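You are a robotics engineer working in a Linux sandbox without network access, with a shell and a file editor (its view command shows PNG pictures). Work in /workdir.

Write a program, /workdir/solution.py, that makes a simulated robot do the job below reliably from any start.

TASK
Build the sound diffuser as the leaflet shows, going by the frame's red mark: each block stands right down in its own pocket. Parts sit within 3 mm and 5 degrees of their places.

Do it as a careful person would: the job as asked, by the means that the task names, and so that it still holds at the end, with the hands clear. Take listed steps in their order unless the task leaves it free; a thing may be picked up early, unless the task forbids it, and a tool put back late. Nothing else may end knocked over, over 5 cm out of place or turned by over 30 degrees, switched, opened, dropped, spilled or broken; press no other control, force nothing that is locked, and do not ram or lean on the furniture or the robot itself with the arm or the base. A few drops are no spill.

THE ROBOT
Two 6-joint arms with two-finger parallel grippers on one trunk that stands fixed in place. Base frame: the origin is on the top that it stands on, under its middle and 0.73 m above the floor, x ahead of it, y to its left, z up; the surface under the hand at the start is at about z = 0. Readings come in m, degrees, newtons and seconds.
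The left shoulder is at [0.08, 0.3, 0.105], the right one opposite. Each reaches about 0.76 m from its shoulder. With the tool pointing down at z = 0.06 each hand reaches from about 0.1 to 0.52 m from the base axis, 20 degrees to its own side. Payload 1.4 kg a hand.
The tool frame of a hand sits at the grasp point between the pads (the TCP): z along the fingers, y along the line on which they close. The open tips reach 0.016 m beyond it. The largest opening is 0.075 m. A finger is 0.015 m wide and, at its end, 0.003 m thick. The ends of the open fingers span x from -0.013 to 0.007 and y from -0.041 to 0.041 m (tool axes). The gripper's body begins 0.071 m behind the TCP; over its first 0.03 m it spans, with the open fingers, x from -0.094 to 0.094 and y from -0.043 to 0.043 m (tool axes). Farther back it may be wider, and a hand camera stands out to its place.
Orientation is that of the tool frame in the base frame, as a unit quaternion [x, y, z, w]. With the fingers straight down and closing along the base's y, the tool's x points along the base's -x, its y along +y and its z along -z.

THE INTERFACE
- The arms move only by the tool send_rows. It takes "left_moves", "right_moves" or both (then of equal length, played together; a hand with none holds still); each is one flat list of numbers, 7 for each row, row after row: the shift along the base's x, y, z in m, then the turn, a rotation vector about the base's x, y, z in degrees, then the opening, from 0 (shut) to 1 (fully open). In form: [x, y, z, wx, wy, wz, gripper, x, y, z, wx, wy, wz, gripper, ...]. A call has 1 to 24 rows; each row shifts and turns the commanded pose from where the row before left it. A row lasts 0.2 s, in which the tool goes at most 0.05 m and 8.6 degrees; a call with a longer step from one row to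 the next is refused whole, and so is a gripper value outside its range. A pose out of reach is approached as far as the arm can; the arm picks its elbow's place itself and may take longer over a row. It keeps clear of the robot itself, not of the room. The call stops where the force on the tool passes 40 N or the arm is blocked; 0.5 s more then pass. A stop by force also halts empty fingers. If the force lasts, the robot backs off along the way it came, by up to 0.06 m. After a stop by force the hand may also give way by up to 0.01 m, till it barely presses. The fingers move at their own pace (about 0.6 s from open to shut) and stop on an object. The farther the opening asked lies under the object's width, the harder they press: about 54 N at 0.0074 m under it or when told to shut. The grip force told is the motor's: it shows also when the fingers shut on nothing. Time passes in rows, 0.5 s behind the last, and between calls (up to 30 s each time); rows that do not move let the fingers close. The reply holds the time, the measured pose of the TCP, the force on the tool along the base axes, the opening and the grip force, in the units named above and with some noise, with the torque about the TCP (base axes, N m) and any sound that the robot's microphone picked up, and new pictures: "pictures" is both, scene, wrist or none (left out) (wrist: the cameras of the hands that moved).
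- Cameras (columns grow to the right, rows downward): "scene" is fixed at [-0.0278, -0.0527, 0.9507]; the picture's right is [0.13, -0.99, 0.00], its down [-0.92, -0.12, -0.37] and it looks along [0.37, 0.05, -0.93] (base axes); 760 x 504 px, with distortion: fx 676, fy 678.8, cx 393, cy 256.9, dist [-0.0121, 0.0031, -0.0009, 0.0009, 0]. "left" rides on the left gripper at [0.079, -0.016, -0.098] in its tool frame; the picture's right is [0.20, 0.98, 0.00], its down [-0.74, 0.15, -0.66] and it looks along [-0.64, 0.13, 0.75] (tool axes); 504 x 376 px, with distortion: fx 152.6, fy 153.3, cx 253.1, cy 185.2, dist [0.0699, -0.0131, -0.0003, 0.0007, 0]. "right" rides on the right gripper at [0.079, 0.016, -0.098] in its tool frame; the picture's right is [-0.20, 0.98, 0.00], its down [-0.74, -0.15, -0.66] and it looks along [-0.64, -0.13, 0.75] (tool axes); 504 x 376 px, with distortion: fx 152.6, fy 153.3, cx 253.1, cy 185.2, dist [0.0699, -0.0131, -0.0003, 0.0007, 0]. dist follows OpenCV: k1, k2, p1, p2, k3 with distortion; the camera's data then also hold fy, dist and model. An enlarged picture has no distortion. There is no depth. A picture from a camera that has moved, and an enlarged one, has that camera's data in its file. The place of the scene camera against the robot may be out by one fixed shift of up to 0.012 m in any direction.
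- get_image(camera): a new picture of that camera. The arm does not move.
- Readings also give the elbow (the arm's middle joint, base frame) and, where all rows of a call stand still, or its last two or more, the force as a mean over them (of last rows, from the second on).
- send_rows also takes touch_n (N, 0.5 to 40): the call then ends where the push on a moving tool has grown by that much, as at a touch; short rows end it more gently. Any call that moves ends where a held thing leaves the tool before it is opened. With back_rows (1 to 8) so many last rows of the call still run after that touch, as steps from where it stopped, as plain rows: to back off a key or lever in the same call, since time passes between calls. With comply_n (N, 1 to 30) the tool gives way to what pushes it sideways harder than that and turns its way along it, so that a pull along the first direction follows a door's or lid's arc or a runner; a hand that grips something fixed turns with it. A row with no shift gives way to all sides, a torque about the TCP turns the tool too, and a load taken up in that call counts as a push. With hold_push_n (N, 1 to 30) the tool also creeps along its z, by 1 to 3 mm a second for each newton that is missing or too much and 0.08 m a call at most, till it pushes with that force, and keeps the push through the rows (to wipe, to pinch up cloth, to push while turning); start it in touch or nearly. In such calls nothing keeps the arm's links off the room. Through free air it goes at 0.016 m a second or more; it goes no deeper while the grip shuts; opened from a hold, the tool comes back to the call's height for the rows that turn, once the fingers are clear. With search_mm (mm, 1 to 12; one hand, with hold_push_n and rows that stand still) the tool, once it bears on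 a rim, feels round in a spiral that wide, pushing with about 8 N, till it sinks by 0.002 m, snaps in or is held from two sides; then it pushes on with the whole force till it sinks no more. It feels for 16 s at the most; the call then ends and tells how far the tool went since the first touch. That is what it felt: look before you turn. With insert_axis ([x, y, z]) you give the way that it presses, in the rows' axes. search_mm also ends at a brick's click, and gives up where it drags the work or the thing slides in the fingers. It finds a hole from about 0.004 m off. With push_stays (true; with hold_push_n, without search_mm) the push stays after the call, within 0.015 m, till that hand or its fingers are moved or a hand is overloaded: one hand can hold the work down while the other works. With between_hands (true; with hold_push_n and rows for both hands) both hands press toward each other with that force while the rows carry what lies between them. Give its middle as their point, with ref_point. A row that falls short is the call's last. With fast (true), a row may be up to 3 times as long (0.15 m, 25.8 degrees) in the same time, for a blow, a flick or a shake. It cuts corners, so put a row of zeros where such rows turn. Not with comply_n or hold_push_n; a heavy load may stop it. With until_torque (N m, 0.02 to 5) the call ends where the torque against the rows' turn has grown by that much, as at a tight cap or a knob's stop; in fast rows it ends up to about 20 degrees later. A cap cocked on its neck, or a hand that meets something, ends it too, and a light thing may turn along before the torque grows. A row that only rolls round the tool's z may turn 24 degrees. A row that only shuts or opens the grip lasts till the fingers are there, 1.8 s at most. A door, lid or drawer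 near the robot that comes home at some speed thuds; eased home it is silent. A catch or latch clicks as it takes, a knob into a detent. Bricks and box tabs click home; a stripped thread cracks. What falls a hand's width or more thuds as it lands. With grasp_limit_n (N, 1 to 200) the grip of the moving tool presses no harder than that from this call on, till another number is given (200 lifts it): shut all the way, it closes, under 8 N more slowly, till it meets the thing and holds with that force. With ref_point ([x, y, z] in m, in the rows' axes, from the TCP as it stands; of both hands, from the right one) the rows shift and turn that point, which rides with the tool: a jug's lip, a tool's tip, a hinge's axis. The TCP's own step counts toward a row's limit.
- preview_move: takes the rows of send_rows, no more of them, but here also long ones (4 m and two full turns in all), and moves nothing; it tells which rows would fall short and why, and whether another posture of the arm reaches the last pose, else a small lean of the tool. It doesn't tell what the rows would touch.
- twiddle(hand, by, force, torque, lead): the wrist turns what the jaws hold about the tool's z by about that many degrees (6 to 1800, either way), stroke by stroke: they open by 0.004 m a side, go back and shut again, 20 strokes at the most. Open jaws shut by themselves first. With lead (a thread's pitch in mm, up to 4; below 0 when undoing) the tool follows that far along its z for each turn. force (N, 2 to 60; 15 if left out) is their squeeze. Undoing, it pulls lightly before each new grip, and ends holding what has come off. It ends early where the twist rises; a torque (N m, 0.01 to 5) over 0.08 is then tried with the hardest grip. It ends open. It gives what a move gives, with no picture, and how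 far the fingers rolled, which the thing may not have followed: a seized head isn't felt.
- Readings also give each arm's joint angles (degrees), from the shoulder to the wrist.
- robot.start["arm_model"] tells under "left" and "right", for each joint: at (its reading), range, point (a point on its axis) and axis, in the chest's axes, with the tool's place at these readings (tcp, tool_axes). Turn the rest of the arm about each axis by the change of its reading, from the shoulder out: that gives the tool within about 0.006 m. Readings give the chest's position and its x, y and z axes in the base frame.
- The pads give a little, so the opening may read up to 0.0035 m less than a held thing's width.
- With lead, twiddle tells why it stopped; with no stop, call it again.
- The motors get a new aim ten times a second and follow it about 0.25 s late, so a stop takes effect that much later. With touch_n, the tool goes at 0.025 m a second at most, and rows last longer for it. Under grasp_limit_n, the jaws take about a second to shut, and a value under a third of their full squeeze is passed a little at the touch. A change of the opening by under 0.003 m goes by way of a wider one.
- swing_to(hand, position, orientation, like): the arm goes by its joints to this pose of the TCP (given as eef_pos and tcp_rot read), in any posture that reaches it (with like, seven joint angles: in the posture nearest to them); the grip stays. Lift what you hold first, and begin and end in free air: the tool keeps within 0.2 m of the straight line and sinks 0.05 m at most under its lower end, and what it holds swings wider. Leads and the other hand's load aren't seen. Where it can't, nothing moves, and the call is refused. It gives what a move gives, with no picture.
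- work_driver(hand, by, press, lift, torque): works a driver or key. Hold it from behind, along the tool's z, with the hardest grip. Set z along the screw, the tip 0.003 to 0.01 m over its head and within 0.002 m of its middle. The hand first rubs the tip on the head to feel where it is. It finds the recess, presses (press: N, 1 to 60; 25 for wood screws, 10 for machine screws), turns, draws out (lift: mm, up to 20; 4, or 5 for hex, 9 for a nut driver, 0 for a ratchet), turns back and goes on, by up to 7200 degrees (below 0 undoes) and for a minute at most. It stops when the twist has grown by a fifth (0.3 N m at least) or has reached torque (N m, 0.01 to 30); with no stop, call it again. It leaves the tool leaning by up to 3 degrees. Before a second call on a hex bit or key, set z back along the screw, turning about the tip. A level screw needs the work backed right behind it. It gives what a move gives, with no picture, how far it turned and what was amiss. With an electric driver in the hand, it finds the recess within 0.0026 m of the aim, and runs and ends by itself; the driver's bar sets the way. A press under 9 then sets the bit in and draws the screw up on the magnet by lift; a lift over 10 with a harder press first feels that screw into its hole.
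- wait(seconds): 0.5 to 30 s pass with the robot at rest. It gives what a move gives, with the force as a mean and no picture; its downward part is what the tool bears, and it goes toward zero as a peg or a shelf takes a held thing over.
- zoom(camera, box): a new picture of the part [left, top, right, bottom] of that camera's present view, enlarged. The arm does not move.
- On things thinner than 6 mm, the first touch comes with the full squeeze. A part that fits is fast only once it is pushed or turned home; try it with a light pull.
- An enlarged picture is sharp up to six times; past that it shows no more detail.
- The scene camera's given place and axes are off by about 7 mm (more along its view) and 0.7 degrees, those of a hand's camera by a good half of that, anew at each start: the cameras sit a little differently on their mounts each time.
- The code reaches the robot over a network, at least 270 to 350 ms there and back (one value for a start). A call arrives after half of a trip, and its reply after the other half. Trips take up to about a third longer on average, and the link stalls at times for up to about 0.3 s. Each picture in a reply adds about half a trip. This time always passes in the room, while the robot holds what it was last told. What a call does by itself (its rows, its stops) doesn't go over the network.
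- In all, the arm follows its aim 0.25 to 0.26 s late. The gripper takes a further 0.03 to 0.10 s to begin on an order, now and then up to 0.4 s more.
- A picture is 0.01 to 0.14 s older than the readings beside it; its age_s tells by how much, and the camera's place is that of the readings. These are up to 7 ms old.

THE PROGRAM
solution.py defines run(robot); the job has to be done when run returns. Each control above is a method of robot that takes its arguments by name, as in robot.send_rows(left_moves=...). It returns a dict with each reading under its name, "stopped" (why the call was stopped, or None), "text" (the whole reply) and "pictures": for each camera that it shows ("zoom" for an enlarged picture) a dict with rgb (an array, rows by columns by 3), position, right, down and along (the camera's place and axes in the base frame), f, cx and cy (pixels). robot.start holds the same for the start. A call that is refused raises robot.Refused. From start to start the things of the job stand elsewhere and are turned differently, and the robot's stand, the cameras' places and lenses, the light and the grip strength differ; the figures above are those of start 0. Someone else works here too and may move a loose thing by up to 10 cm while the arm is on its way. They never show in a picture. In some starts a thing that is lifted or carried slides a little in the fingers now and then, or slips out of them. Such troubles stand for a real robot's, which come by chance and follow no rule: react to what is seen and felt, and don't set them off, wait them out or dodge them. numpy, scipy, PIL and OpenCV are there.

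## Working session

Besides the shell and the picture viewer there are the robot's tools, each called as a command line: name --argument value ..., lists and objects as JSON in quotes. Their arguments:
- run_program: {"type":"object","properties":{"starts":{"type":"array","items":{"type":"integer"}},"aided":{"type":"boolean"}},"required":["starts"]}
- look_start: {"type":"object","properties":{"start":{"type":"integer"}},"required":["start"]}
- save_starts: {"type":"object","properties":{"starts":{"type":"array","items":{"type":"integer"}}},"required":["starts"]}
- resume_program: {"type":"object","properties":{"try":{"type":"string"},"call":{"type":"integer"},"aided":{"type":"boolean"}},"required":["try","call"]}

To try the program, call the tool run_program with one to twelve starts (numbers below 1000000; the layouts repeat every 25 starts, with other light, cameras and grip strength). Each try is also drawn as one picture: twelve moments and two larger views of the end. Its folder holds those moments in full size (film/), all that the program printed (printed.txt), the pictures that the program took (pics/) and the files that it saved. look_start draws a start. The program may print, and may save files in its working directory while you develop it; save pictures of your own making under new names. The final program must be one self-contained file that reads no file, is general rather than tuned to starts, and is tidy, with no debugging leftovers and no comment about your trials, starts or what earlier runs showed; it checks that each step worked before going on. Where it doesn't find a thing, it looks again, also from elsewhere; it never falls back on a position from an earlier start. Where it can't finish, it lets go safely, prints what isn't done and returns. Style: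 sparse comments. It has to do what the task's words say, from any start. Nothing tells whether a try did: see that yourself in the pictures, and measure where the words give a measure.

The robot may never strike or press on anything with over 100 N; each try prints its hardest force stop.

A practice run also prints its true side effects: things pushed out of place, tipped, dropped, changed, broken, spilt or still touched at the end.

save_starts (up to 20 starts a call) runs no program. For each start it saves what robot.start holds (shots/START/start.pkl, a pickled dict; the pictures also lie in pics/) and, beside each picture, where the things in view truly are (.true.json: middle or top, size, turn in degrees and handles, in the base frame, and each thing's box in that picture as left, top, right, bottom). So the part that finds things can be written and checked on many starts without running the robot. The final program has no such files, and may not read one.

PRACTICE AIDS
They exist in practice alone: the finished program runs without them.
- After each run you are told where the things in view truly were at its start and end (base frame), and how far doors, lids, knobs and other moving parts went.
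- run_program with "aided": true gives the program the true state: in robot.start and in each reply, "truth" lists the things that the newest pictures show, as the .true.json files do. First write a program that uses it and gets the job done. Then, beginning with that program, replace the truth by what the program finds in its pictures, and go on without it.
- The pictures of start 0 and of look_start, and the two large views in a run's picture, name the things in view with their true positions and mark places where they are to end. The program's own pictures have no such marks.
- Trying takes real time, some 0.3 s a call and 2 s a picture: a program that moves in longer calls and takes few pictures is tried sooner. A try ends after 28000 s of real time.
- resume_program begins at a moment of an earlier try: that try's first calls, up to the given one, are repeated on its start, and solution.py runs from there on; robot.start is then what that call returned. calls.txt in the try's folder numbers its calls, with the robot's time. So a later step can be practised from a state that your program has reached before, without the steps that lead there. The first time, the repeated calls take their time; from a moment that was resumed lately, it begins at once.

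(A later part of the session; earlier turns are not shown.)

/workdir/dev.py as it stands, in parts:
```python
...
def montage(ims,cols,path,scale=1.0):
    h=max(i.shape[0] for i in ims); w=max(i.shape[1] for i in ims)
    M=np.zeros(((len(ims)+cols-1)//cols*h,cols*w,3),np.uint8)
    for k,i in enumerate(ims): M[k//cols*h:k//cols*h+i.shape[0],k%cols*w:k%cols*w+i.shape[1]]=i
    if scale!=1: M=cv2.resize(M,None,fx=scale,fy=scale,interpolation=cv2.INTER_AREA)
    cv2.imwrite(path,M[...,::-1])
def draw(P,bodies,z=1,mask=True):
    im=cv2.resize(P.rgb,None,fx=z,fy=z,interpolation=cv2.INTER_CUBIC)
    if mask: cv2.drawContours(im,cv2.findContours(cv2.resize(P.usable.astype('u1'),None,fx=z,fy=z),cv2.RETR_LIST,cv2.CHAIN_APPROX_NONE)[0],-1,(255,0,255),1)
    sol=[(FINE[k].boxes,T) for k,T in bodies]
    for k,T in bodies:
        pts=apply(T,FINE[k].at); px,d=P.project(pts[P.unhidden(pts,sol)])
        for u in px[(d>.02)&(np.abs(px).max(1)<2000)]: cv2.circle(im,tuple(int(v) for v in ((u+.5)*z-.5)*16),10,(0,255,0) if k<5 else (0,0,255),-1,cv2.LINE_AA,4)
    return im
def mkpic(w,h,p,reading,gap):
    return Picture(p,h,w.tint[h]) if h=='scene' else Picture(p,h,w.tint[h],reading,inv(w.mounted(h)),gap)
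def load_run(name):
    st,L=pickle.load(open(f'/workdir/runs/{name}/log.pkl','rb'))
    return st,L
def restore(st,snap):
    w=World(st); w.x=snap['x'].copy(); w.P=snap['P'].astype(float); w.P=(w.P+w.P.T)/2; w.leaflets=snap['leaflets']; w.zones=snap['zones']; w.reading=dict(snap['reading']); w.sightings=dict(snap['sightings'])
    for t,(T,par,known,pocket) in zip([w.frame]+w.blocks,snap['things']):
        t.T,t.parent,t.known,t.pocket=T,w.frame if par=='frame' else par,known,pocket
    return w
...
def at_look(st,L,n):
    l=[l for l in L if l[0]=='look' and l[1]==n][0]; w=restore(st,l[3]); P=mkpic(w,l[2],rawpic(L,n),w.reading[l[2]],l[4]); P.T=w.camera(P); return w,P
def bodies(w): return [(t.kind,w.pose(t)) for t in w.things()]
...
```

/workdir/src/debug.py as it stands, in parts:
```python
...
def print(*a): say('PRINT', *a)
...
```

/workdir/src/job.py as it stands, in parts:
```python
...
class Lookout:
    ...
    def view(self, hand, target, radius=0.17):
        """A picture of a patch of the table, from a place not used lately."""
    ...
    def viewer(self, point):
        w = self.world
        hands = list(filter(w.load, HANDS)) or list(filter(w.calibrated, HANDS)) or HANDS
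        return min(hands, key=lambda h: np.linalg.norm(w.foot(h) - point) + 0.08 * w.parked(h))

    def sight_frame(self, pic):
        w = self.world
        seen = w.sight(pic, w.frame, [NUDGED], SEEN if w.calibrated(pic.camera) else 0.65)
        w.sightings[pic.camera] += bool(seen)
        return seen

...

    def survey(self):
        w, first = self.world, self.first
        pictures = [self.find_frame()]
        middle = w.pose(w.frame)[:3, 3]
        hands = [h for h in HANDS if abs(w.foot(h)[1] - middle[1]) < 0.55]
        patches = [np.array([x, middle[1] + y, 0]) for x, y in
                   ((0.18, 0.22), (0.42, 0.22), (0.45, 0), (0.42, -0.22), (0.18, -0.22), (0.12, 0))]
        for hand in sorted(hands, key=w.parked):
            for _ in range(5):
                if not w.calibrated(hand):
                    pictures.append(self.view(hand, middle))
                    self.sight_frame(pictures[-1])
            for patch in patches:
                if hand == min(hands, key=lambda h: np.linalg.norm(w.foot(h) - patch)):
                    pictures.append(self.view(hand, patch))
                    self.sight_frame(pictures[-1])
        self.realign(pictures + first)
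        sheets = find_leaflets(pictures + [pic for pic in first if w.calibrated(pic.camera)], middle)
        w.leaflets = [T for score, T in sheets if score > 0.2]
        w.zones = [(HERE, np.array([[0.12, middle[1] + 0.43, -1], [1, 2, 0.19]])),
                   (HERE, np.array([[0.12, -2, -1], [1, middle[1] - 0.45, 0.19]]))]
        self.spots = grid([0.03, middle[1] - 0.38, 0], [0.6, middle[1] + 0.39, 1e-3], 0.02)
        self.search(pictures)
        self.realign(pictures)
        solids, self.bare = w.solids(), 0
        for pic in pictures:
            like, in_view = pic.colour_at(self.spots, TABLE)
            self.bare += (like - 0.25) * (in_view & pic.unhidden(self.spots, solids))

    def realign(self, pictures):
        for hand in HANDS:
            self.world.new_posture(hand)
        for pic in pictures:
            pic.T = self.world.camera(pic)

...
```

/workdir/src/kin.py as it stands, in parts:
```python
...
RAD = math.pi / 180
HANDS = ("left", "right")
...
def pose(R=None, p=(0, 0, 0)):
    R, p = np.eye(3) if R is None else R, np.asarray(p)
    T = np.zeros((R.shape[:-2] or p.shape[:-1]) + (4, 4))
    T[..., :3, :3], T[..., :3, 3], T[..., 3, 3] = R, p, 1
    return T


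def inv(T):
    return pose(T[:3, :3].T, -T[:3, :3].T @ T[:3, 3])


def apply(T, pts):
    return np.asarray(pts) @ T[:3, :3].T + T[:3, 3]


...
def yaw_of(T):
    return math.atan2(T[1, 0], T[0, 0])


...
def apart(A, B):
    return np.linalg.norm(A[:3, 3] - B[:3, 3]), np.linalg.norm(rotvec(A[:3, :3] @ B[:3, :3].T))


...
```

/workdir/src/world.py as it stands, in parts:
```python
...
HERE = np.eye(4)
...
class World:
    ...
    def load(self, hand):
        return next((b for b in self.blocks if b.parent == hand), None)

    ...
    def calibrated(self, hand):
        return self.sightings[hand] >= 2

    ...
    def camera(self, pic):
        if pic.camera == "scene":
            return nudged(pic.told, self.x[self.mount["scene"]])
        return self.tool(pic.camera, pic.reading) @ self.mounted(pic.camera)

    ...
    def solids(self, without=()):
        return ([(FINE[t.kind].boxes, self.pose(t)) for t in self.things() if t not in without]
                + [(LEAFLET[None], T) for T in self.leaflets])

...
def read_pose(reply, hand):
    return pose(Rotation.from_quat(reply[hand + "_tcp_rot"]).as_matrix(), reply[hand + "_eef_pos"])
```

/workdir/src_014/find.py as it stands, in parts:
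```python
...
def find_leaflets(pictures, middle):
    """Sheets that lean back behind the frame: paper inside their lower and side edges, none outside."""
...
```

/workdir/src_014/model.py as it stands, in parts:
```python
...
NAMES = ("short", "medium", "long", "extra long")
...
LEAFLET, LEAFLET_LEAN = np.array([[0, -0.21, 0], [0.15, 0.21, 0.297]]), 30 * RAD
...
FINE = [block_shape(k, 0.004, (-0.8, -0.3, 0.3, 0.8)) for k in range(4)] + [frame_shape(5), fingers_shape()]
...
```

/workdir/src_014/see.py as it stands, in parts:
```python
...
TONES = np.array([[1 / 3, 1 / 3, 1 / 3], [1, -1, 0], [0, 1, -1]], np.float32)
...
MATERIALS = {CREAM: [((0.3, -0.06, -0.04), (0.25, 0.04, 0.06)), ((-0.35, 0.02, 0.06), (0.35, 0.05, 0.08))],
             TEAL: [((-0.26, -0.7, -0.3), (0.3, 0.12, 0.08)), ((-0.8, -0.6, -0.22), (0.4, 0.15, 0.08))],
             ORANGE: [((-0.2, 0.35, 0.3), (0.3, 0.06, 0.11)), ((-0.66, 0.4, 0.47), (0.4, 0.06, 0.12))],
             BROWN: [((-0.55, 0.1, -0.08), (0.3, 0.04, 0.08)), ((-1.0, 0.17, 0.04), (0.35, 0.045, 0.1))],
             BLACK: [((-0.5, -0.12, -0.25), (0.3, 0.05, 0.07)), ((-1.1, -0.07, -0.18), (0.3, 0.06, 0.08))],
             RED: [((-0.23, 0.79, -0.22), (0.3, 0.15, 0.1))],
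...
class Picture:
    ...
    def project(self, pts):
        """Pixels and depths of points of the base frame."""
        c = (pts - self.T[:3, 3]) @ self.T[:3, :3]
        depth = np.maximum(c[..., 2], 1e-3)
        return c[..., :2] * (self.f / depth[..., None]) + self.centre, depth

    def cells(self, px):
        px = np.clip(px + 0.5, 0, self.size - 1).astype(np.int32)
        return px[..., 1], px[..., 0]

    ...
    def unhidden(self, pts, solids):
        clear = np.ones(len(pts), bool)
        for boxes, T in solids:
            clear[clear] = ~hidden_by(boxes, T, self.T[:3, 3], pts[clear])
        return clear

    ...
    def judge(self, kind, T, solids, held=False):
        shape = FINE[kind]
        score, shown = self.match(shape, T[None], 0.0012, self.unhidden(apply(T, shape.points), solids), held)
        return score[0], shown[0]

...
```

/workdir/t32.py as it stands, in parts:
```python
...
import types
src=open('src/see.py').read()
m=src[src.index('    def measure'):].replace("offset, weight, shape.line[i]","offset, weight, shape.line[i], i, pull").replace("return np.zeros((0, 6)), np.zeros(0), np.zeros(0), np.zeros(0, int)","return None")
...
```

```bash
cd /workdir && cat > t64.py <<'E'
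exec(open('dev.py').read())
ims=[]
for name,ns in (('021_start93',(211,215,226,239)),('021_start96',(135,137))):
    st,L=load_run(name)
    for n in ns:
        w,P=at_look(st,L,n)
        b=w.load(P.camera) or w.blocks[0]
        cm=cv2.resize((P.colours[b.kind]*255).astype('u1'),tuple(P.size))
        ims+=[P.rgb,draw(P,bodies(w)),np.dstack([cm]*3)]
        T=w.pose(b); px=P.project(apply(T,[0,0,0])[None])[0][0].astype(int)
        tones=P.log@TONES.T-np.r_[0,w.tint[P.camera]]
        wood=(np.abs(tones[...,1:])<[.035,.06]).all(2)
        print(name,n,P.judge(b.kind,T,w.solids([b]),b.parent in HANDS),P.rgb[px[1],px[0]],tones[px[1],px[0]],'wood',wood.mean(),np.median(tones[wood,0]),np.percentile(tones[...,0],90)-.2)
montage(ims,3,'m.png',0.7)
E
python3 t64.py
```

```text
021_start93 211 (np.float64(0.3292494705324293), np.float64(0.795297569285509)) [74 38 14] [3.871 0.362 0.286] wood 0.2367601739277271 5.0181594 4.889235
021_start93 215 (np.float64(0.2353146741314464), np.float64(0.7406154874461499)) [58 32 15] [3.791 0.266 0.146] wood 0.2030775075987842 5.0407023 4.914263
021_start93 226 (np.float64(0.2694370840900906), np.float64(0.664093140332236)) [57 31 15] [3.783 0.277 0.116] wood 0.23838546943600136 4.900861 4.7901306
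021_start93 239 (np.float64(0.6178590657316656), np.float64(0.8020017300397125)) [78 36 13] [3.907 0.409 0.286] wood 0.262443009118541 4.61156 4.620293
021_start96 135 (np.float64(0.2927581946304723), np.float64(0.7643234344983919)) [145 114  75] [ 4.778 -0.034 -0.031] wood 0.331306990881459 4.7885475 4.987273
021_start96 137 (np.float64(0.12617274966470748), np.float64(0.6171567237971258)) [181 161 136] [ 5.117 -0.144 -0.24 ] wood 0.24509245187436676 4.8258038 4.985874
```

View /workdir/m.png

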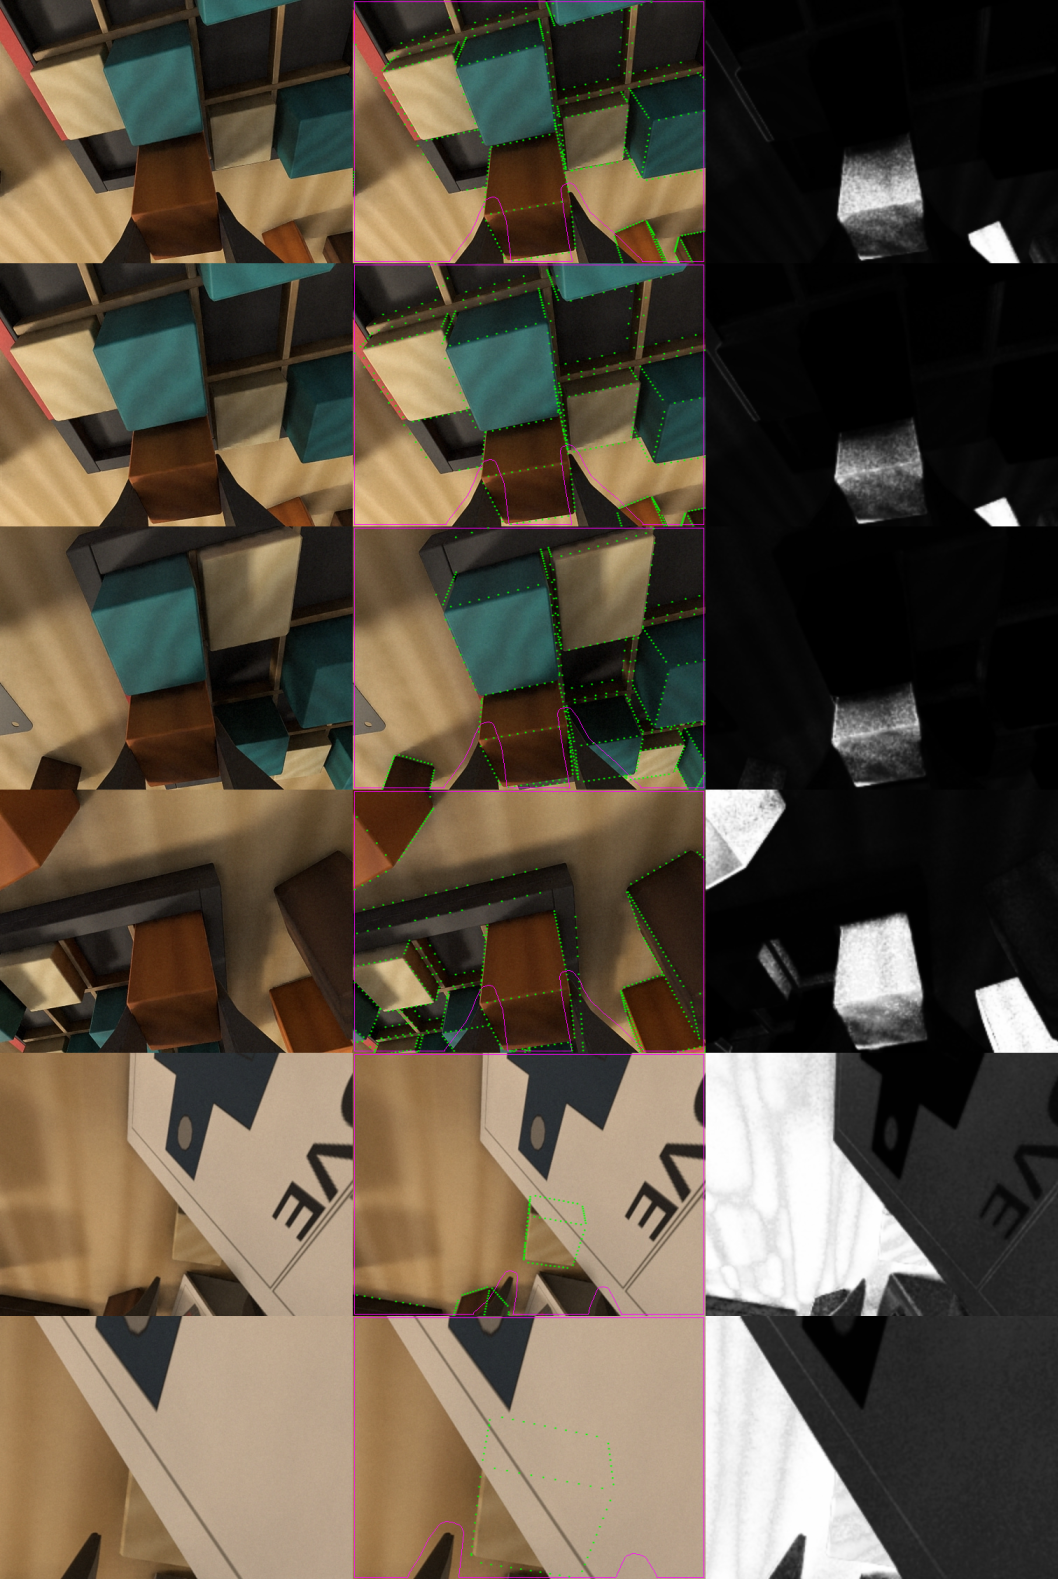

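```bash
cd /workdir && cat > t65.py <<'E'
exec(open('dev.py').read())
ims=[]
st,L=load_run('021_start96')
looks=[l[1] for l in L if l[0]=='look']
def sheet(im,P,T):
    c=np.array([[0,-.21,0],[0,.21,0],[0,.21,.297],[0,-.21,.297],[0,-.21,0]])
    pts=np.concatenate([np.linspace(a,b,80) for a,b in zip(c,c[1:])])
    px,d=P.project(apply(T,pts))
    for u in px[(d>.02)&(np.abs(px).max(1)<2000)]: cv2.circle(im,tuple(int(v) for v in u),2,(255,0,0),-1)
for n in [n for n in looks if 134<n<175][:12]:
    w,P=at_look(st,L,n); im=draw(P,bodies(w))
    for T in w.leaflets: sheet(im,P,T)
    ims.append(im); print(n,P.T[:3,3])
print(w.leaflets)
montage(ims,3,'m.png',0.85)
E
python3 t65.py; sed -n 222,275p runs/021_start96/log.txt | cut -c1-170
```

```text
135 [0.492 0.296 0.18 ]
137 [0.499 0.294 0.15 ]
141 [0.499 0.189 0.371]
143 [0.484 0.316 0.257]
148 [0.385 0.16  0.087]
150 [0.391 0.159 0.06 ]
156 [0.19  0.278 0.05 ]
162 [0.193 0.278 0.072]
166 [0.198 0.215 0.195]
168 [0.192 0.217 0.165]
173 [0.233 0.014 0.188]
[array([[ 0.866,  0.013,  0.5  ,  0.526],
       [-0.012,  1.   , -0.007, -0.073],
       [-0.5  ,  0.   ,  0.866,  0.   ],
       [ 0.   ,  0.   ,  0.   ,  1.   ]]), array([[ 0.866, -0.018,  0.5  ,  0.472],
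       [ 0.016,  1.   ,  0.009,  0.449],
       [-0.5  ,  0.   ,  0.866,  0.   ],
       [ 0.   ,  0.   ,  0.   ,  1.   ]])]
SEARCH [0.52633386 0.1911851  0.01491543]
  #140 t281 l 13   tcp [504.0, 115.0, 263.0] miss [0.6, 1.4, -0.2] F [0.5, 0.3, -0.4] gap 0.0555 
  #141 look l f 414 drift [0.1, -1.2, 0.2]
      see frame None [0.0, 0.0, 0.0] [0.0, 0.0, 0.0]
  #142 t284 l 8   tcp [476.0, 225.0, 164.0] miss [-0.3, 0.1, 6.1] F [2.3, -0.9, 1.4] gap 0.0555 
  #143 look l f 322 drift [0.5, -0.6, 0.1]
      see frame None [0.0, 0.0, 0.0] [0.0, -0.0, -0.0]
      see b9 True 0.53/0.64 0.67/0.76 [2.7, -2.8, -0.5] [-0.0, -0.2, -4.8]
FOUND 16 faint [] leaflets [[526.0, -73.0], [472.0, 449.0]]
DETOUR [('b0', [527.0, 191.0, 15.0])]
   detour b0
PICK left b0 [527.0, 191.0, 15.0] lean 46 q [-17.0, 22.0, 114.0, 3.0, -16.0, -21.0] cost 4.7 cpu 52
  #147 t295 l 23   tcp [513.0, 190.0, 78.0] miss [-0.1, 0.3, -1.7] F [-0.6, 0.6, -0.7] gap 0.0555 
  #148 look l f 207 drift [-1.0, 0.1, -0.8]
      see b0 True 0.50/0.75 0.67/0.84 [4.7, 3.0, -0.0] [0.1, -0.0, 1.1]
      see frame None [0.0, 0.0, -0.0] [-0.0, -0.0, 0.0]
  #149 t297 l 3   tcp [519.0, 192.0, 51.0] miss [1.2, 0.2, 1.7] F [-0.2, -0.4, 1.2] gap 0.0555 
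  #150 look l f 628 drift [-1.0, -0.3, -0.8]
      see frame None [0.0, 0.0, 0.0] [0.0, -0.0, -0.0]
  #151 t300 l 3 {'touch_n': 12}  tcp [520.0, 191.0, 34.0] miss [3.4, -0.9, 4.2] F [0.2, -0.8, -0.3] gap 0.0555 
  #152 t301 l 2 {'touch_n': 12}  tcp [518.0, 192.0, 21.0] miss [0.9, 0.1, 1.3] F [1.1, -1.6, 1.2] gap 0.0555 
  #153 t303 l 3   tcp [517.0, 192.0, 19.0] miss [-0.8, -0.2, -2.0] F [-1.1, -0.6, 1.3] gap 0.0411 
PLACE [210.0, 133.0, 15.0] q [-21.0, -24.0, 155.0, 30.0, 42.0, 56.0] cost 2.2
  #155 t310 l 26   tcp [207.0, 148.0, 37.0] miss [-2.9, 1.5, -4.8] F [-0.4, 1.6, 0.1] gap 0.0411 
  #156 look l f 493 drift [0.7, 0.7, -0.1]
      see b0 True 0.81/0.81 [0.1, -0.8, 1.3] [-0.1, -0.9, -0.4]
      see frame None [0.0, 0.0, 0.0] [-0.0, -0.0, -0.0]
      see b5 True 0.71/0.85 0.73/0.84 [1.2, -0.8, 2.4] [-0.2, 0.2, 0.1]
    =>  held [-8.1, 0.0, 12.0]
  #157 t312 l 2 {'touch_n': 12}  tcp [206.0, 148.0, 33.0] miss [-3.7, 0.8, -2.4] F [-0.7, -0.1, -0.9] gap 0.0411 
  #158 t313 l 2 {'touch_n': 12}  tcp [211.0, 147.0, 27.0] miss [1.3, -0.5, 1.9] F [-0.5, 0.2, -0.3] gap 0.0411 
  #159 t315 l 2 {'touch_n': 7}  tcp [213.0, 145.0, 18.0] miss [2.7, -2.1, 4.4] F [-0.4, 0.8, 3.3] gap 0.0411 
  #160 t316 l 3   tcp [213.0, 145.0, 17.0] miss [0.1, -0.2, -1.1] F [-1.1, 1.8, 4.8] gap 0.0491 
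  #161 t318 l 7   tcp [210.0, 147.0, 62.0] miss [-3.2, 1.8, -4.9] F [0.3, -0.3, -0.5] gap 0.0491 
  #162 look l f 271 drift [1.0, 0.9, -0.2]
      see b0 True 0.84/0.82 [3.5, -5.9, 1.1] [-0.5, 0.2, -1.5]
      see frame True 0.64/0.50 0.67/0.49 [1.3, 1.0, 0.1] [-0.1, 0.2, 0.2]
      see b4 True 0.74/0.53 0.75/0.55 [-0.7, -0.1, 0.1] [-0.0, -0.0, -0.1]
PICK left b0 [212.0, 127.0, 15.0] lean 0 q [-53.0, 1.0, 125.0, 55.0, 1.0, 34.0] cost 0.2 cpu 54
  #165 t323 l 11   tcp [212.0, 131.0, 93.0] miss [0.6, -0.5, 0.8] F [-1.9, 1.6, -1.9] gap 0.055 
  #166 look l f 293 drift [1.0, -0.9, 0.1]
      see b0 True 0.59/0.83 0.67/0.83 [-1.0, 2.6, 0.2] [-0.0, -0.1, 1.7]
      see frame None [-0.0, -0.0, 0.0] [0.0, 0.0, -0.0]
  #167 t326 l 4   tcp [210.0, 135.0, 65.0] miss [-1.2, 0.1, 1.2] F [0.2, -0.1, 0.9] gap 0.055 
  #168 look l f 642 drift [0.6, -0.7, -0.1]
      see frame None [-0.0, 0.0, 0.0] [0.0, -0.0, 0.0]
  #169 t328 l 3 {'touch_n': 12}  tcp [210.0, 135.0, 45.0] miss [-0.7, -0.1, 1.2] F [-0.4, -0.7, -0.5] gap 0.055 
  #170 t330 l 2 {'touch_n': 12}  tcp [211.0, 135.0, 34.0] miss [-0.6, 0.2, -0.1] F [-0.5, -0.2, 0.2] gap 0.055 
  #171 t331 l 3   tcp [211.0, 135.0, 34.0] miss [0.3, 0.1, 0.0] F [0.2, -0.6, 0.0] gap 0.041 
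PLACE (3, 2) q [-65.0, 43.0, 62.0, 76.0, 1.0, 23.0] cost 1.7
  #172 t335 l 13   tcp [247.0, -71.0, 88.0] miss [0.4, 0.5, -2.1] F [-0.5, 2.2, 0.0] gap 0.041 foot [0.28, 0.01, 35.58] tilt [-0.3, 0.9] yaw -0.0
  #173 look l f 430 drift [1.0, -0.4, 0.5]
      see b0 True 0.73/0.76 0.76/0.76 0.73/0.76 [0.1, 0.7, -0.4] [-0.3, 0.1, 0.4]
      see frame True 0.52/0.92 0.47/0.93 [-1.3, 1.2, 1.1] [0.2, -0.3, 0.1]
```

View /workdir/m.png

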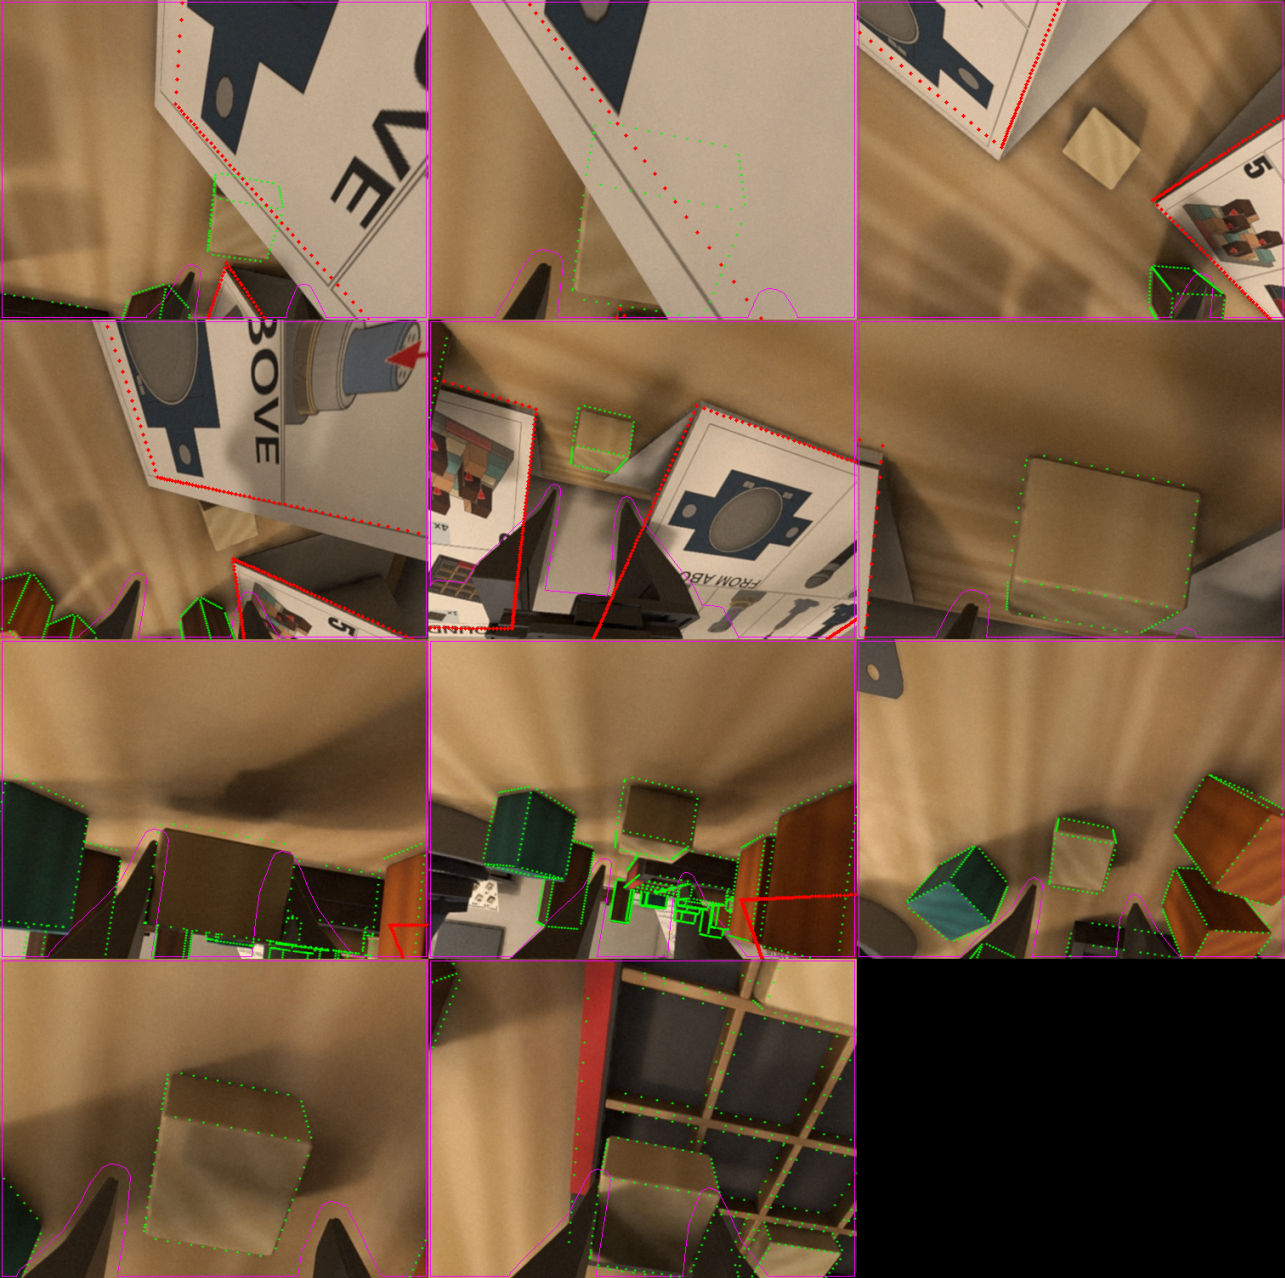

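```bash
cd /workdir && cat > t66.py <<'E'
exec(open('dev.py').read())
for d in sorted(glob.glob('runs/02[01]_start*'))[int(sys.argv[1])::2]:
    st,L=load_run(d.split('/')[1])
    first=[l for l in L if l[0]=='pick'][0]; w=restore(st,first[3])
    looks=[l[1] for l in L if l[0]=='look']
    def pics(ns):
        out=[]
        for n in ns:
            _,P=at_look(st,L,n); P.T=w.camera(P); P.log=P.linear=None; out.append(P)
        return out
    early=pics([n for n in looks if n<=first[1]]); 
    fp=[mkpic(w,h,st['pictures'][h],read_pose(st,h),.075) for h in HANDS if w.calibrated(h)]
    for P in fp: P.T=w.camera(P)
    late=pics([n for n in looks if n>first[1]][:60])
    mid=w.pose(w.frame)[:3,3]
    A=[T for s,T in find_leaflets(early+fp,mid) if s>.2]; B=[T for s,T in find_leaflets(early+fp+late,mid) if s>.2]
    def corner(T): return apply(T,[0,.21*np.sign(mid[1]+.2-T[1,3]),0])[:2]*1000
    out=[]
    for T in w.leaflets:
        a=min(A,key=lambda S:apart(S,T)[0]); b=min(B,key=lambda S:apart(S,T)[0])
        out.append(f'{np.round(corner(b))} used {np.round(corner(T)-corner(b))} redo {np.round(corner(a)-corner(b))} yaw {yaw_of(T)/RAD:.1f} {yaw_of(b)/RAD:.1f}')
    print(d[5:],len(early),*out,flush=True)
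E
(timeout 550 python3 t66.py 0 > a.txt &  timeout 550 python3 t66.py 1 > b.txt; wait); cat a.txt b.txt
```

```text
020_start59 10 [509. 190.] used [-3. -5.] redo [ 1. -6.] yaw 1.6 0.8 [457. 342.] used [-1.  4.] redo [-2. -3.] yaw 1.6 0.3
020_start63 10 [521. 248.] used [ 1. -0.] redo [1. 1.] yaw -0.8 -0.5 [454. 341.] used [-2. -3.] redo [0. 0.] yaw -1.0 -1.0
020_start66 10 [524. 149.] used [-2. -1.] redo [ 1. -0.] yaw 0.5 0.6 [458. 243.] used [-3. -0.] redo [-1.  0.] yaw 0.1 0.5
020_start75 11 [532. 259.] used [-4.  1.] redo [-4. -0.] yaw -0.2 -1.1 [465. 336.] used [ 1. -0.] redo [-1.  1.] yaw 1.2 0.3
020_start87 10 [449. 179.] used [-1.  1.] redo [-0.  1.] yaw -1.0 -0.8 [413. 287.] used [-2.  0.] redo [-1.  1.] yaw -0.8 -1.1
021_start113 12 [521. 253.] used [-3.  1.] redo [-3.  3.] yaw 0.2 0.1 [452. 333.] used [ 1. -1.] redo [-1.  0.] yaw -1.1 -1.1
021_start80 12 [535. 229.] used [0. 1.] redo [ 2. -1.] yaw -1.0 -0.1 [470. 338.] used [ 1. -0.] redo [-2. -2.] yaw 0.0 -0.6
021_start83 13 [532. 161.] used [-2.  4.] redo [ 0. -0.] yaw -0.6 -0.6 [462. 238.] used [3. 8.] redo [ 2. -0.] yaw 0.2 -0.9
021_start92 13 [517. 144.] used [-3.  0.] redo [-2. -2.] yaw -0.1 -0.3 [453. 244.] used [-1. -1.] redo [1. 1.] yaw -0.3 -1.3
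021_start95 9 [ 519. -172.] used [-3. -1.] redo [0. 0.] yaw 0.8 0.2
021_start98 11 [432. -59.] used [ 0. -1.] redo [ 2. -2.] yaw 2.4 2.6
020_start60 10 [523. 233.] used [-0.  6.] redo [0. 1.] yaw -0.5 0.3 [465. 337.] used [-5. -1.] redo [-4. -1.] yaw 0.0 -0.1
020_start65 10 [540. 246.] used [0. 7.] redo [0. 8.] yaw -2.6 -2.3 [478. 338.] used [ 0. -1.] redo [ 1. -1.] yaw 0.6 0.4
020_start67 11 [511. 141.] used [ 2. -1.] redo [ 1. -2.] yaw -0.8 -0.4 [448. 242.] used [ 3. -2.] redo [ 6. 10.] yaw 0.1 -0.4
020_start77 10 [512. 290.] used [-1.  2.] redo [-0.  1.] yaw -1.7 -1.3 [456. 335.] used [-1.  1.] redo [-0. -0.] yaw 1.2 0.3
020_start94 10 [524. 216.] used [-2.  4.] redo [-4.  1.] yaw -1.7 -2.3 [463. 331.] used [ 1. -0.] redo [-3. -1.] yaw -0.8 -0.1
021_start79 13 [524. 126.] used [-1.  0.] redo [-2. -0.] yaw -1.3 -1.0 [452. 240.] used [-1. -0.] redo [ 1. -1.] yaw 1.8 0.3
021_start82 12 [518. 259.] used [-3. -6.] redo [-4. -2.] yaw -0.8 -0.7 [455. 339.] used [-2.  5.] redo [-2.  6.] yaw -1.0 -0.4
021_start88 11 [521. 247.] used [-1.  0.] redo [1. 2.] yaw -0.5 -0.6 [455. 334.] used [ -4. -10.] redo [ 1. -0.] yaw -0.9 -0.6
021_start93 10 [ 534. -136.] used [-0.  2.] redo [1. 2.] yaw -1.9 -2.1 [467. -64.] used [-6. -3.] redo [-3.  1.] yaw -0.4 1.2
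021_start96 11 [530. 137.] used [-1.  0.] redo [-1. -2.] yaw -0.8 -0.6 [469. 232.] used [6. 7.] redo [7. 7.] yaw 1.0 -1.5
021_start99 12 [499.  54.] used [-2. -3.] redo [-1. -2.] yaw 0.6 0.3 [458. 240.] used [0. 5.] redo [1. 0.] yaw 0.3 -0.4
```

```bash
cd /workdir && cat > t67.py <<'E'
exec(open('dev.py').read())
out=[]
for d in sorted(glob.glob('runs/02[01]_start*'))[int(sys.argv[1])::2]:
    st,L=load_run(d.split('/')[1])
    for l in [l for l in L if l[0]=='look'][12::2]:
        w,P=at_look(st,L,l[1])
        tones=P.log[::2,::2]@TONES.T-np.r_[0,w.tint[P.camera]].astype('f4')
        wood=(np.abs(tones[...,1:])<[.035,.06]).all(2)
        tones[...,0]-=np.median(tones[wood,0]) if wood.mean()>.04 else np.percentile(tones[...,0],90)-.2
        for b in w.blocks:
            if not b.known or not (b.parent==P.camera or b.pocket): continue
            sh=FINE[b.kind]; T=w.pose(b); pts=apply(T,sh.face_at); eye=apply(inv(T),P.T[:3,3])-sh.face_at
            face=(eye*sh.face_normal).sum(1)/np.linalg.norm(eye,axis=1)>.25
            r,c=P.cells(P.project(pts)[0]); ok=face&P.usable[r,c]&P.unhidden(pts,w.solids([b]))&(np.abs(sh.face_at/sh.bounds[1])<.5).sum(1).astype(bool)
            if ok.sum()>4: out.append((d,l[1],b.kind,b.parent==P.camera,tones[r[ok]//2,c[ok]//2],P.log[r[ok],c[ok]].mean(1)))
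pickle.dump(out,open(f'tmp/tones{sys.argv[1]}.pkl','wb'))
E
(timeout 550 python3 t67.py 0 &  timeout 550 python3 t67.py 1; wait); cat > t68.py <<'E'
exec(open('dev.py').read())
D=pickle.load(open('tmp/tones0.pkl','rb'))+pickle.load(open('tmp/tones1.pkl','rb'))
def like(t,kinds): return 1/(1+(np.min([(((t-np.array(m))/np.array(s))**2).sum(1) for m,s in kinds],0)/7)**2)
for k in range(4):
    t=np.concatenate([d[4] for d in D if d[2]==k]); print(NAMES[k],len(t))
    for lo in np.arange(-2,0.9,.25):
        m=(t[:,0]>lo)&(t[:,0]<=lo+.25)
        if m.sum()>30: print(f'  {lo:5.2f} n={m.sum():6d}',np.percentile(t[m,1],[10,50,90]),np.percentile(t[m,2],[10,50,90]),'like',np.array([like(t[m],MATERIALS[j]).mean() for j in range(4)]))
    for held in (1,0):
        s=np.array([like(d[4],MATERIALS[k]).mean() for d in D if d[2]==k and d[3]==held]); print('   held' if held else '   seated',len(s),np.percentile(s,[0,1,5,25,50]))
E
python3 t68.py
```

```text
short 20882
  -1.50 n=   147 [-0.077 -0.006  0.046] [-0.035  0.028  0.091] like [0.344 0.069 0.018 0.209]
  -1.25 n=   427 [-0.047 -0.     0.093] [-0.05   0.042  0.119] like [0.527 0.078 0.033 0.317]
  -1.00 n=   778 [-0.05   0.002  0.069] [-0.058  0.023  0.1  ] like [0.75  0.083 0.036 0.404]
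  -0.75 n=  1958 [-0.055 -0.009  0.044] [-0.071  0.007  0.081] like [0.862 0.091 0.03  0.393]
  -0.50 n=  3423 [-0.061 -0.024  0.028] [-0.081 -0.017  0.065] like [0.859 0.094 0.027 0.326]
  -0.25 n=  4737 [-0.059 -0.031  0.017] [-0.07  -0.018  0.051] like [0.896 0.082 0.024 0.241]
   0.00 n=  5341 [-0.069 -0.047 -0.019] [-0.061 -0.023  0.026] like [0.965 0.072 0.018 0.128]
   0.25 n=  3578 [-0.079 -0.061 -0.042] [-0.072 -0.039  0.004] like [0.989 0.066 0.014 0.072]
   0.50 n=   417 [-0.085 -0.067 -0.046] [-0.086 -0.052 -0.008] like [0.927 0.056 0.012 0.048]
   0.75 n=    37 [-0.111 -0.074 -0.055] [-0.093 -0.06  -0.031] like [0.595 0.044 0.009 0.027]
   held 145 [0.622 0.665 0.74  0.846 0.9  ]
   seated 1374 [0.446 0.57  0.689 0.854 0.933]
medium 20185
  -2.00 n=   266 [-0.515 -0.327 -0.159] [-0.289 -0.195 -0.1  ] like [0.014 0.301 0.002 0.006]
  -1.75 n=   643 [-0.581 -0.439 -0.247] [-0.296 -0.211 -0.11 ] like [0.01  0.545 0.002 0.006]
  -1.50 n=  1319 [-0.654 -0.523 -0.35 ] [-0.316 -0.239 -0.149] like [0.008 0.78  0.001 0.005]
  -1.25 n=  2090 [-0.708 -0.589 -0.436] [-0.314 -0.254 -0.183] like [0.007 0.917 0.001 0.004]
  -1.00 n=  3394 [-0.768 -0.653 -0.521] [-0.322 -0.267 -0.202] like [0.007 0.942 0.001 0.003]
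  -0.75 n=  5810 [-0.797 -0.718 -0.575] [-0.329 -0.303 -0.236] like [0.006 0.939 0.001 0.004]
  -0.50 n=  5284 [-0.819 -0.729 -0.6  ] [-0.329 -0.31  -0.266] like [0.005 0.97  0.002 0.003]
  -0.25 n=  1217 [-0.797 -0.712 -0.603] [-0.327 -0.31  -0.293] like [0.012 0.973 0.002 0.003]
   0.00 n=    90 [-0.774 -0.676 -0.413] [-0.322 -0.304 -0.231] like [0.068 0.821 0.002 0.007]
   held 132 [0.826 0.833 0.897 0.928 0.943]
   seated 1112 [0.408 0.642 0.76  0.877 0.934]
long 13786
  -2.00 n=   103 [0.085 0.264 0.373] [-0.211 -0.039  0.058] like [0.027 0.032 0.05  0.222]
  -1.75 n=   450 [0.175 0.281 0.353] [-0.045  0.074  0.202] like [0.037 0.023 0.124 0.357]
  -1.50 n=   956 [0.207 0.303 0.373] [0.012 0.171 0.339] like [0.039 0.019 0.312 0.357]
  -1.25 n=  1467 [0.253 0.337 0.404] [0.083 0.27  0.422] like [0.033 0.015 0.582 0.226]
  -1.00 n=  2074 [0.306 0.375 0.436] [0.202 0.367 0.509] like [0.018 0.01  0.845 0.1  ]
  -0.75 n=  2325 [0.341 0.403 0.45 ] [0.27  0.443 0.554] like [0.012 0.009 0.942 0.051]
  -0.50 n=  3400 [0.334 0.37  0.41 ] [0.215 0.344 0.503] like [0.018 0.007 0.969 0.059]
  -0.25 n=  2758 [0.304 0.338 0.368] [0.171 0.296 0.381] like [0.024 0.008 0.97  0.078]
   0.00 n=   215 [0.271 0.319 0.364] [0.148 0.272 0.36 ] like [0.051 0.014 0.878 0.089]
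   held 149 [0.18  0.273 0.371 0.665 0.805]
   seated 712 [0.286 0.433 0.571 0.759 0.866]
extra long 6228
  -2.00 n=    63 [-0.031  0.1    0.258] [-0.264 -0.17  -0.058] like [0.049 0.061 0.015 0.179]
  -1.75 n=   245 [-0.019  0.068  0.173] [-0.184 -0.081  0.024] like [0.12  0.076 0.021 0.359]
  -1.50 n=   552 [0.03  0.107 0.179] [-0.13  -0.043  0.063] like [0.198 0.066 0.034 0.681]
  -1.25 n=  1432 [0.07  0.126 0.208] [-0.11  -0.02   0.089] like [0.264 0.057 0.064 0.859]
  -1.00 n=  1678 [0.087 0.154 0.207] [-0.096  0.008  0.102] like [0.319 0.049 0.101 0.957]
  -0.75 n=  1147 [0.066 0.112 0.179] [-0.149 -0.07   0.054] like [0.448 0.069 0.076 0.958]
  -0.50 n=  1045 [0.03  0.088 0.136] [-0.171 -0.11  -0.039] like [0.497 0.081 0.051 0.908]
  -0.25 n=    54 [0.027 0.078 0.109] [-0.154 -0.118 -0.051] like [0.518 0.083 0.056 0.82 ]
   held 132 [0.456 0.622 0.75  0.833 0.893]
   seated 275 [0.442 0.496 0.603 0.806 0.904]
```

```bash
cd /workdir && cp -r src src_021 && python3 - <<'E'
s=open('src/see.py').read()
s=s.replace('''((-0.66, 0.4, 0.47), (0.4, 0.06, 0.12))],
''','''((-0.66, 0.4, 0.47), (0.4, 0.06, 0.12)),
                      ((-1.35, 0.31, 0.18), (0.25, 0.055, 0.12))],
''')
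open('src/see.py','w').write(s)
s=open('src/job.py').read()
old=s[s.index('        self.realign(pictures + first)\n'):s.index('        w.zones = [(HERE, np.array([[0.12, middle[1] + 0.43')]
new='''        self.sight_leaflets(pictures)
        for T in w.leaflets:
            corner = min(apply(T, LEAFLET * [0, 1, 0]), key=lambda p: np.linalg.norm(p - middle))
            pictures.append(self.view(self.viewer(corner), corner, 0.12))
            self.sight_frame(pictures[-1])
        self.sight_leaflets(pictures)
'''
s=s.replace(old,new)
s=s.replace('''    def survey(self):
        w, first = self.world, self.first
''','''    def sight_leaflets(self, pictures):
        w = self.world
        pictures = pictures + [pic for pic in self.first if w.calibrated(pic.camera)]
        self.realign(pictures)
        w.leaflets = [T for score, T in find_leaflets(pictures, w.pose(w.frame)[:3, 3]) if score > 0.2]

    def survey(self):
        w = self.world
''')
open('src/job.py','w').write(s)
E
sed -n '/def sight_leaflets/,/def realign/p' src/job.py; ./build.sh
```

```text
    def sight_leaflets(self, pictures):
        w = self.world
        pictures = pictures + [pic for pic in self.first if w.calibrated(pic.camera)]
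        self.realign(pictures)
        w.leaflets = [T for score, T in find_leaflets(pictures, w.pose(w.frame)[:3, 3]) if score > 0.2]

    def survey(self):
        w = self.world
        pictures = [self.find_frame()]
        middle = w.pose(w.frame)[:3, 3]
        hands = [h for h in HANDS if abs(w.foot(h)[1] - middle[1]) < 0.55]
        patches = [np.array([x, middle[1] + y, 0]) for x, y in
                   ((0.18, 0.22), (0.42, 0.22), (0.45, 0), (0.42, -0.22), (0.18, -0.22), (0.12, 0))]
        for hand in sorted(hands, key=w.parked):
            for _ in range(5):
                if not w.calibrated(hand):
                    pictures.append(self.view(hand, middle))
                    self.sight_frame(pictures[-1])
            for patch in patches:
                if hand == min(hands, key=lambda h: np.linalg.norm(w.foot(h) - patch)):
                    pictures.append(self.view(hand, patch))
                    self.sight_frame(pictures[-1])
        self.sight_leaflets(pictures)
        for T in w.leaflets:
            corner = min(apply(T, LEAFLET * [0, 1, 0]), key=lambda p: np.linalg.norm(p - middle))
            pictures.append(self.view(self.viewer(corner), corner, 0.12))
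            self.sight_frame(pictures[-1])
        self.sight_leaflets(pictures)
        w.zones = [(HERE, np.array([[0.12, middle[1] + 0.43, -1], [1, 2, 0.19]])),
                   (HERE, np.array([[0.12, -2, -1], [1, middle[1] - 0.45, 0.19]]))]
        self.spots = grid([0.03, middle[1] - 0.38, 0], [0.6, middle[1] + 0.39, 1e-3], 0.02)
        self.search(pictures)
        self.realign(pictures)
        solids, self.bare = w.solids(), 0
        for pic in pictures:
            like, in_view = pic.colour_at(self.spots, TABLE)
            self.bare += (like - 0.25) * (in_view & pic.unhidden(self.spots, solids))

    def realign(self, pictures):
2065 solution.py
```

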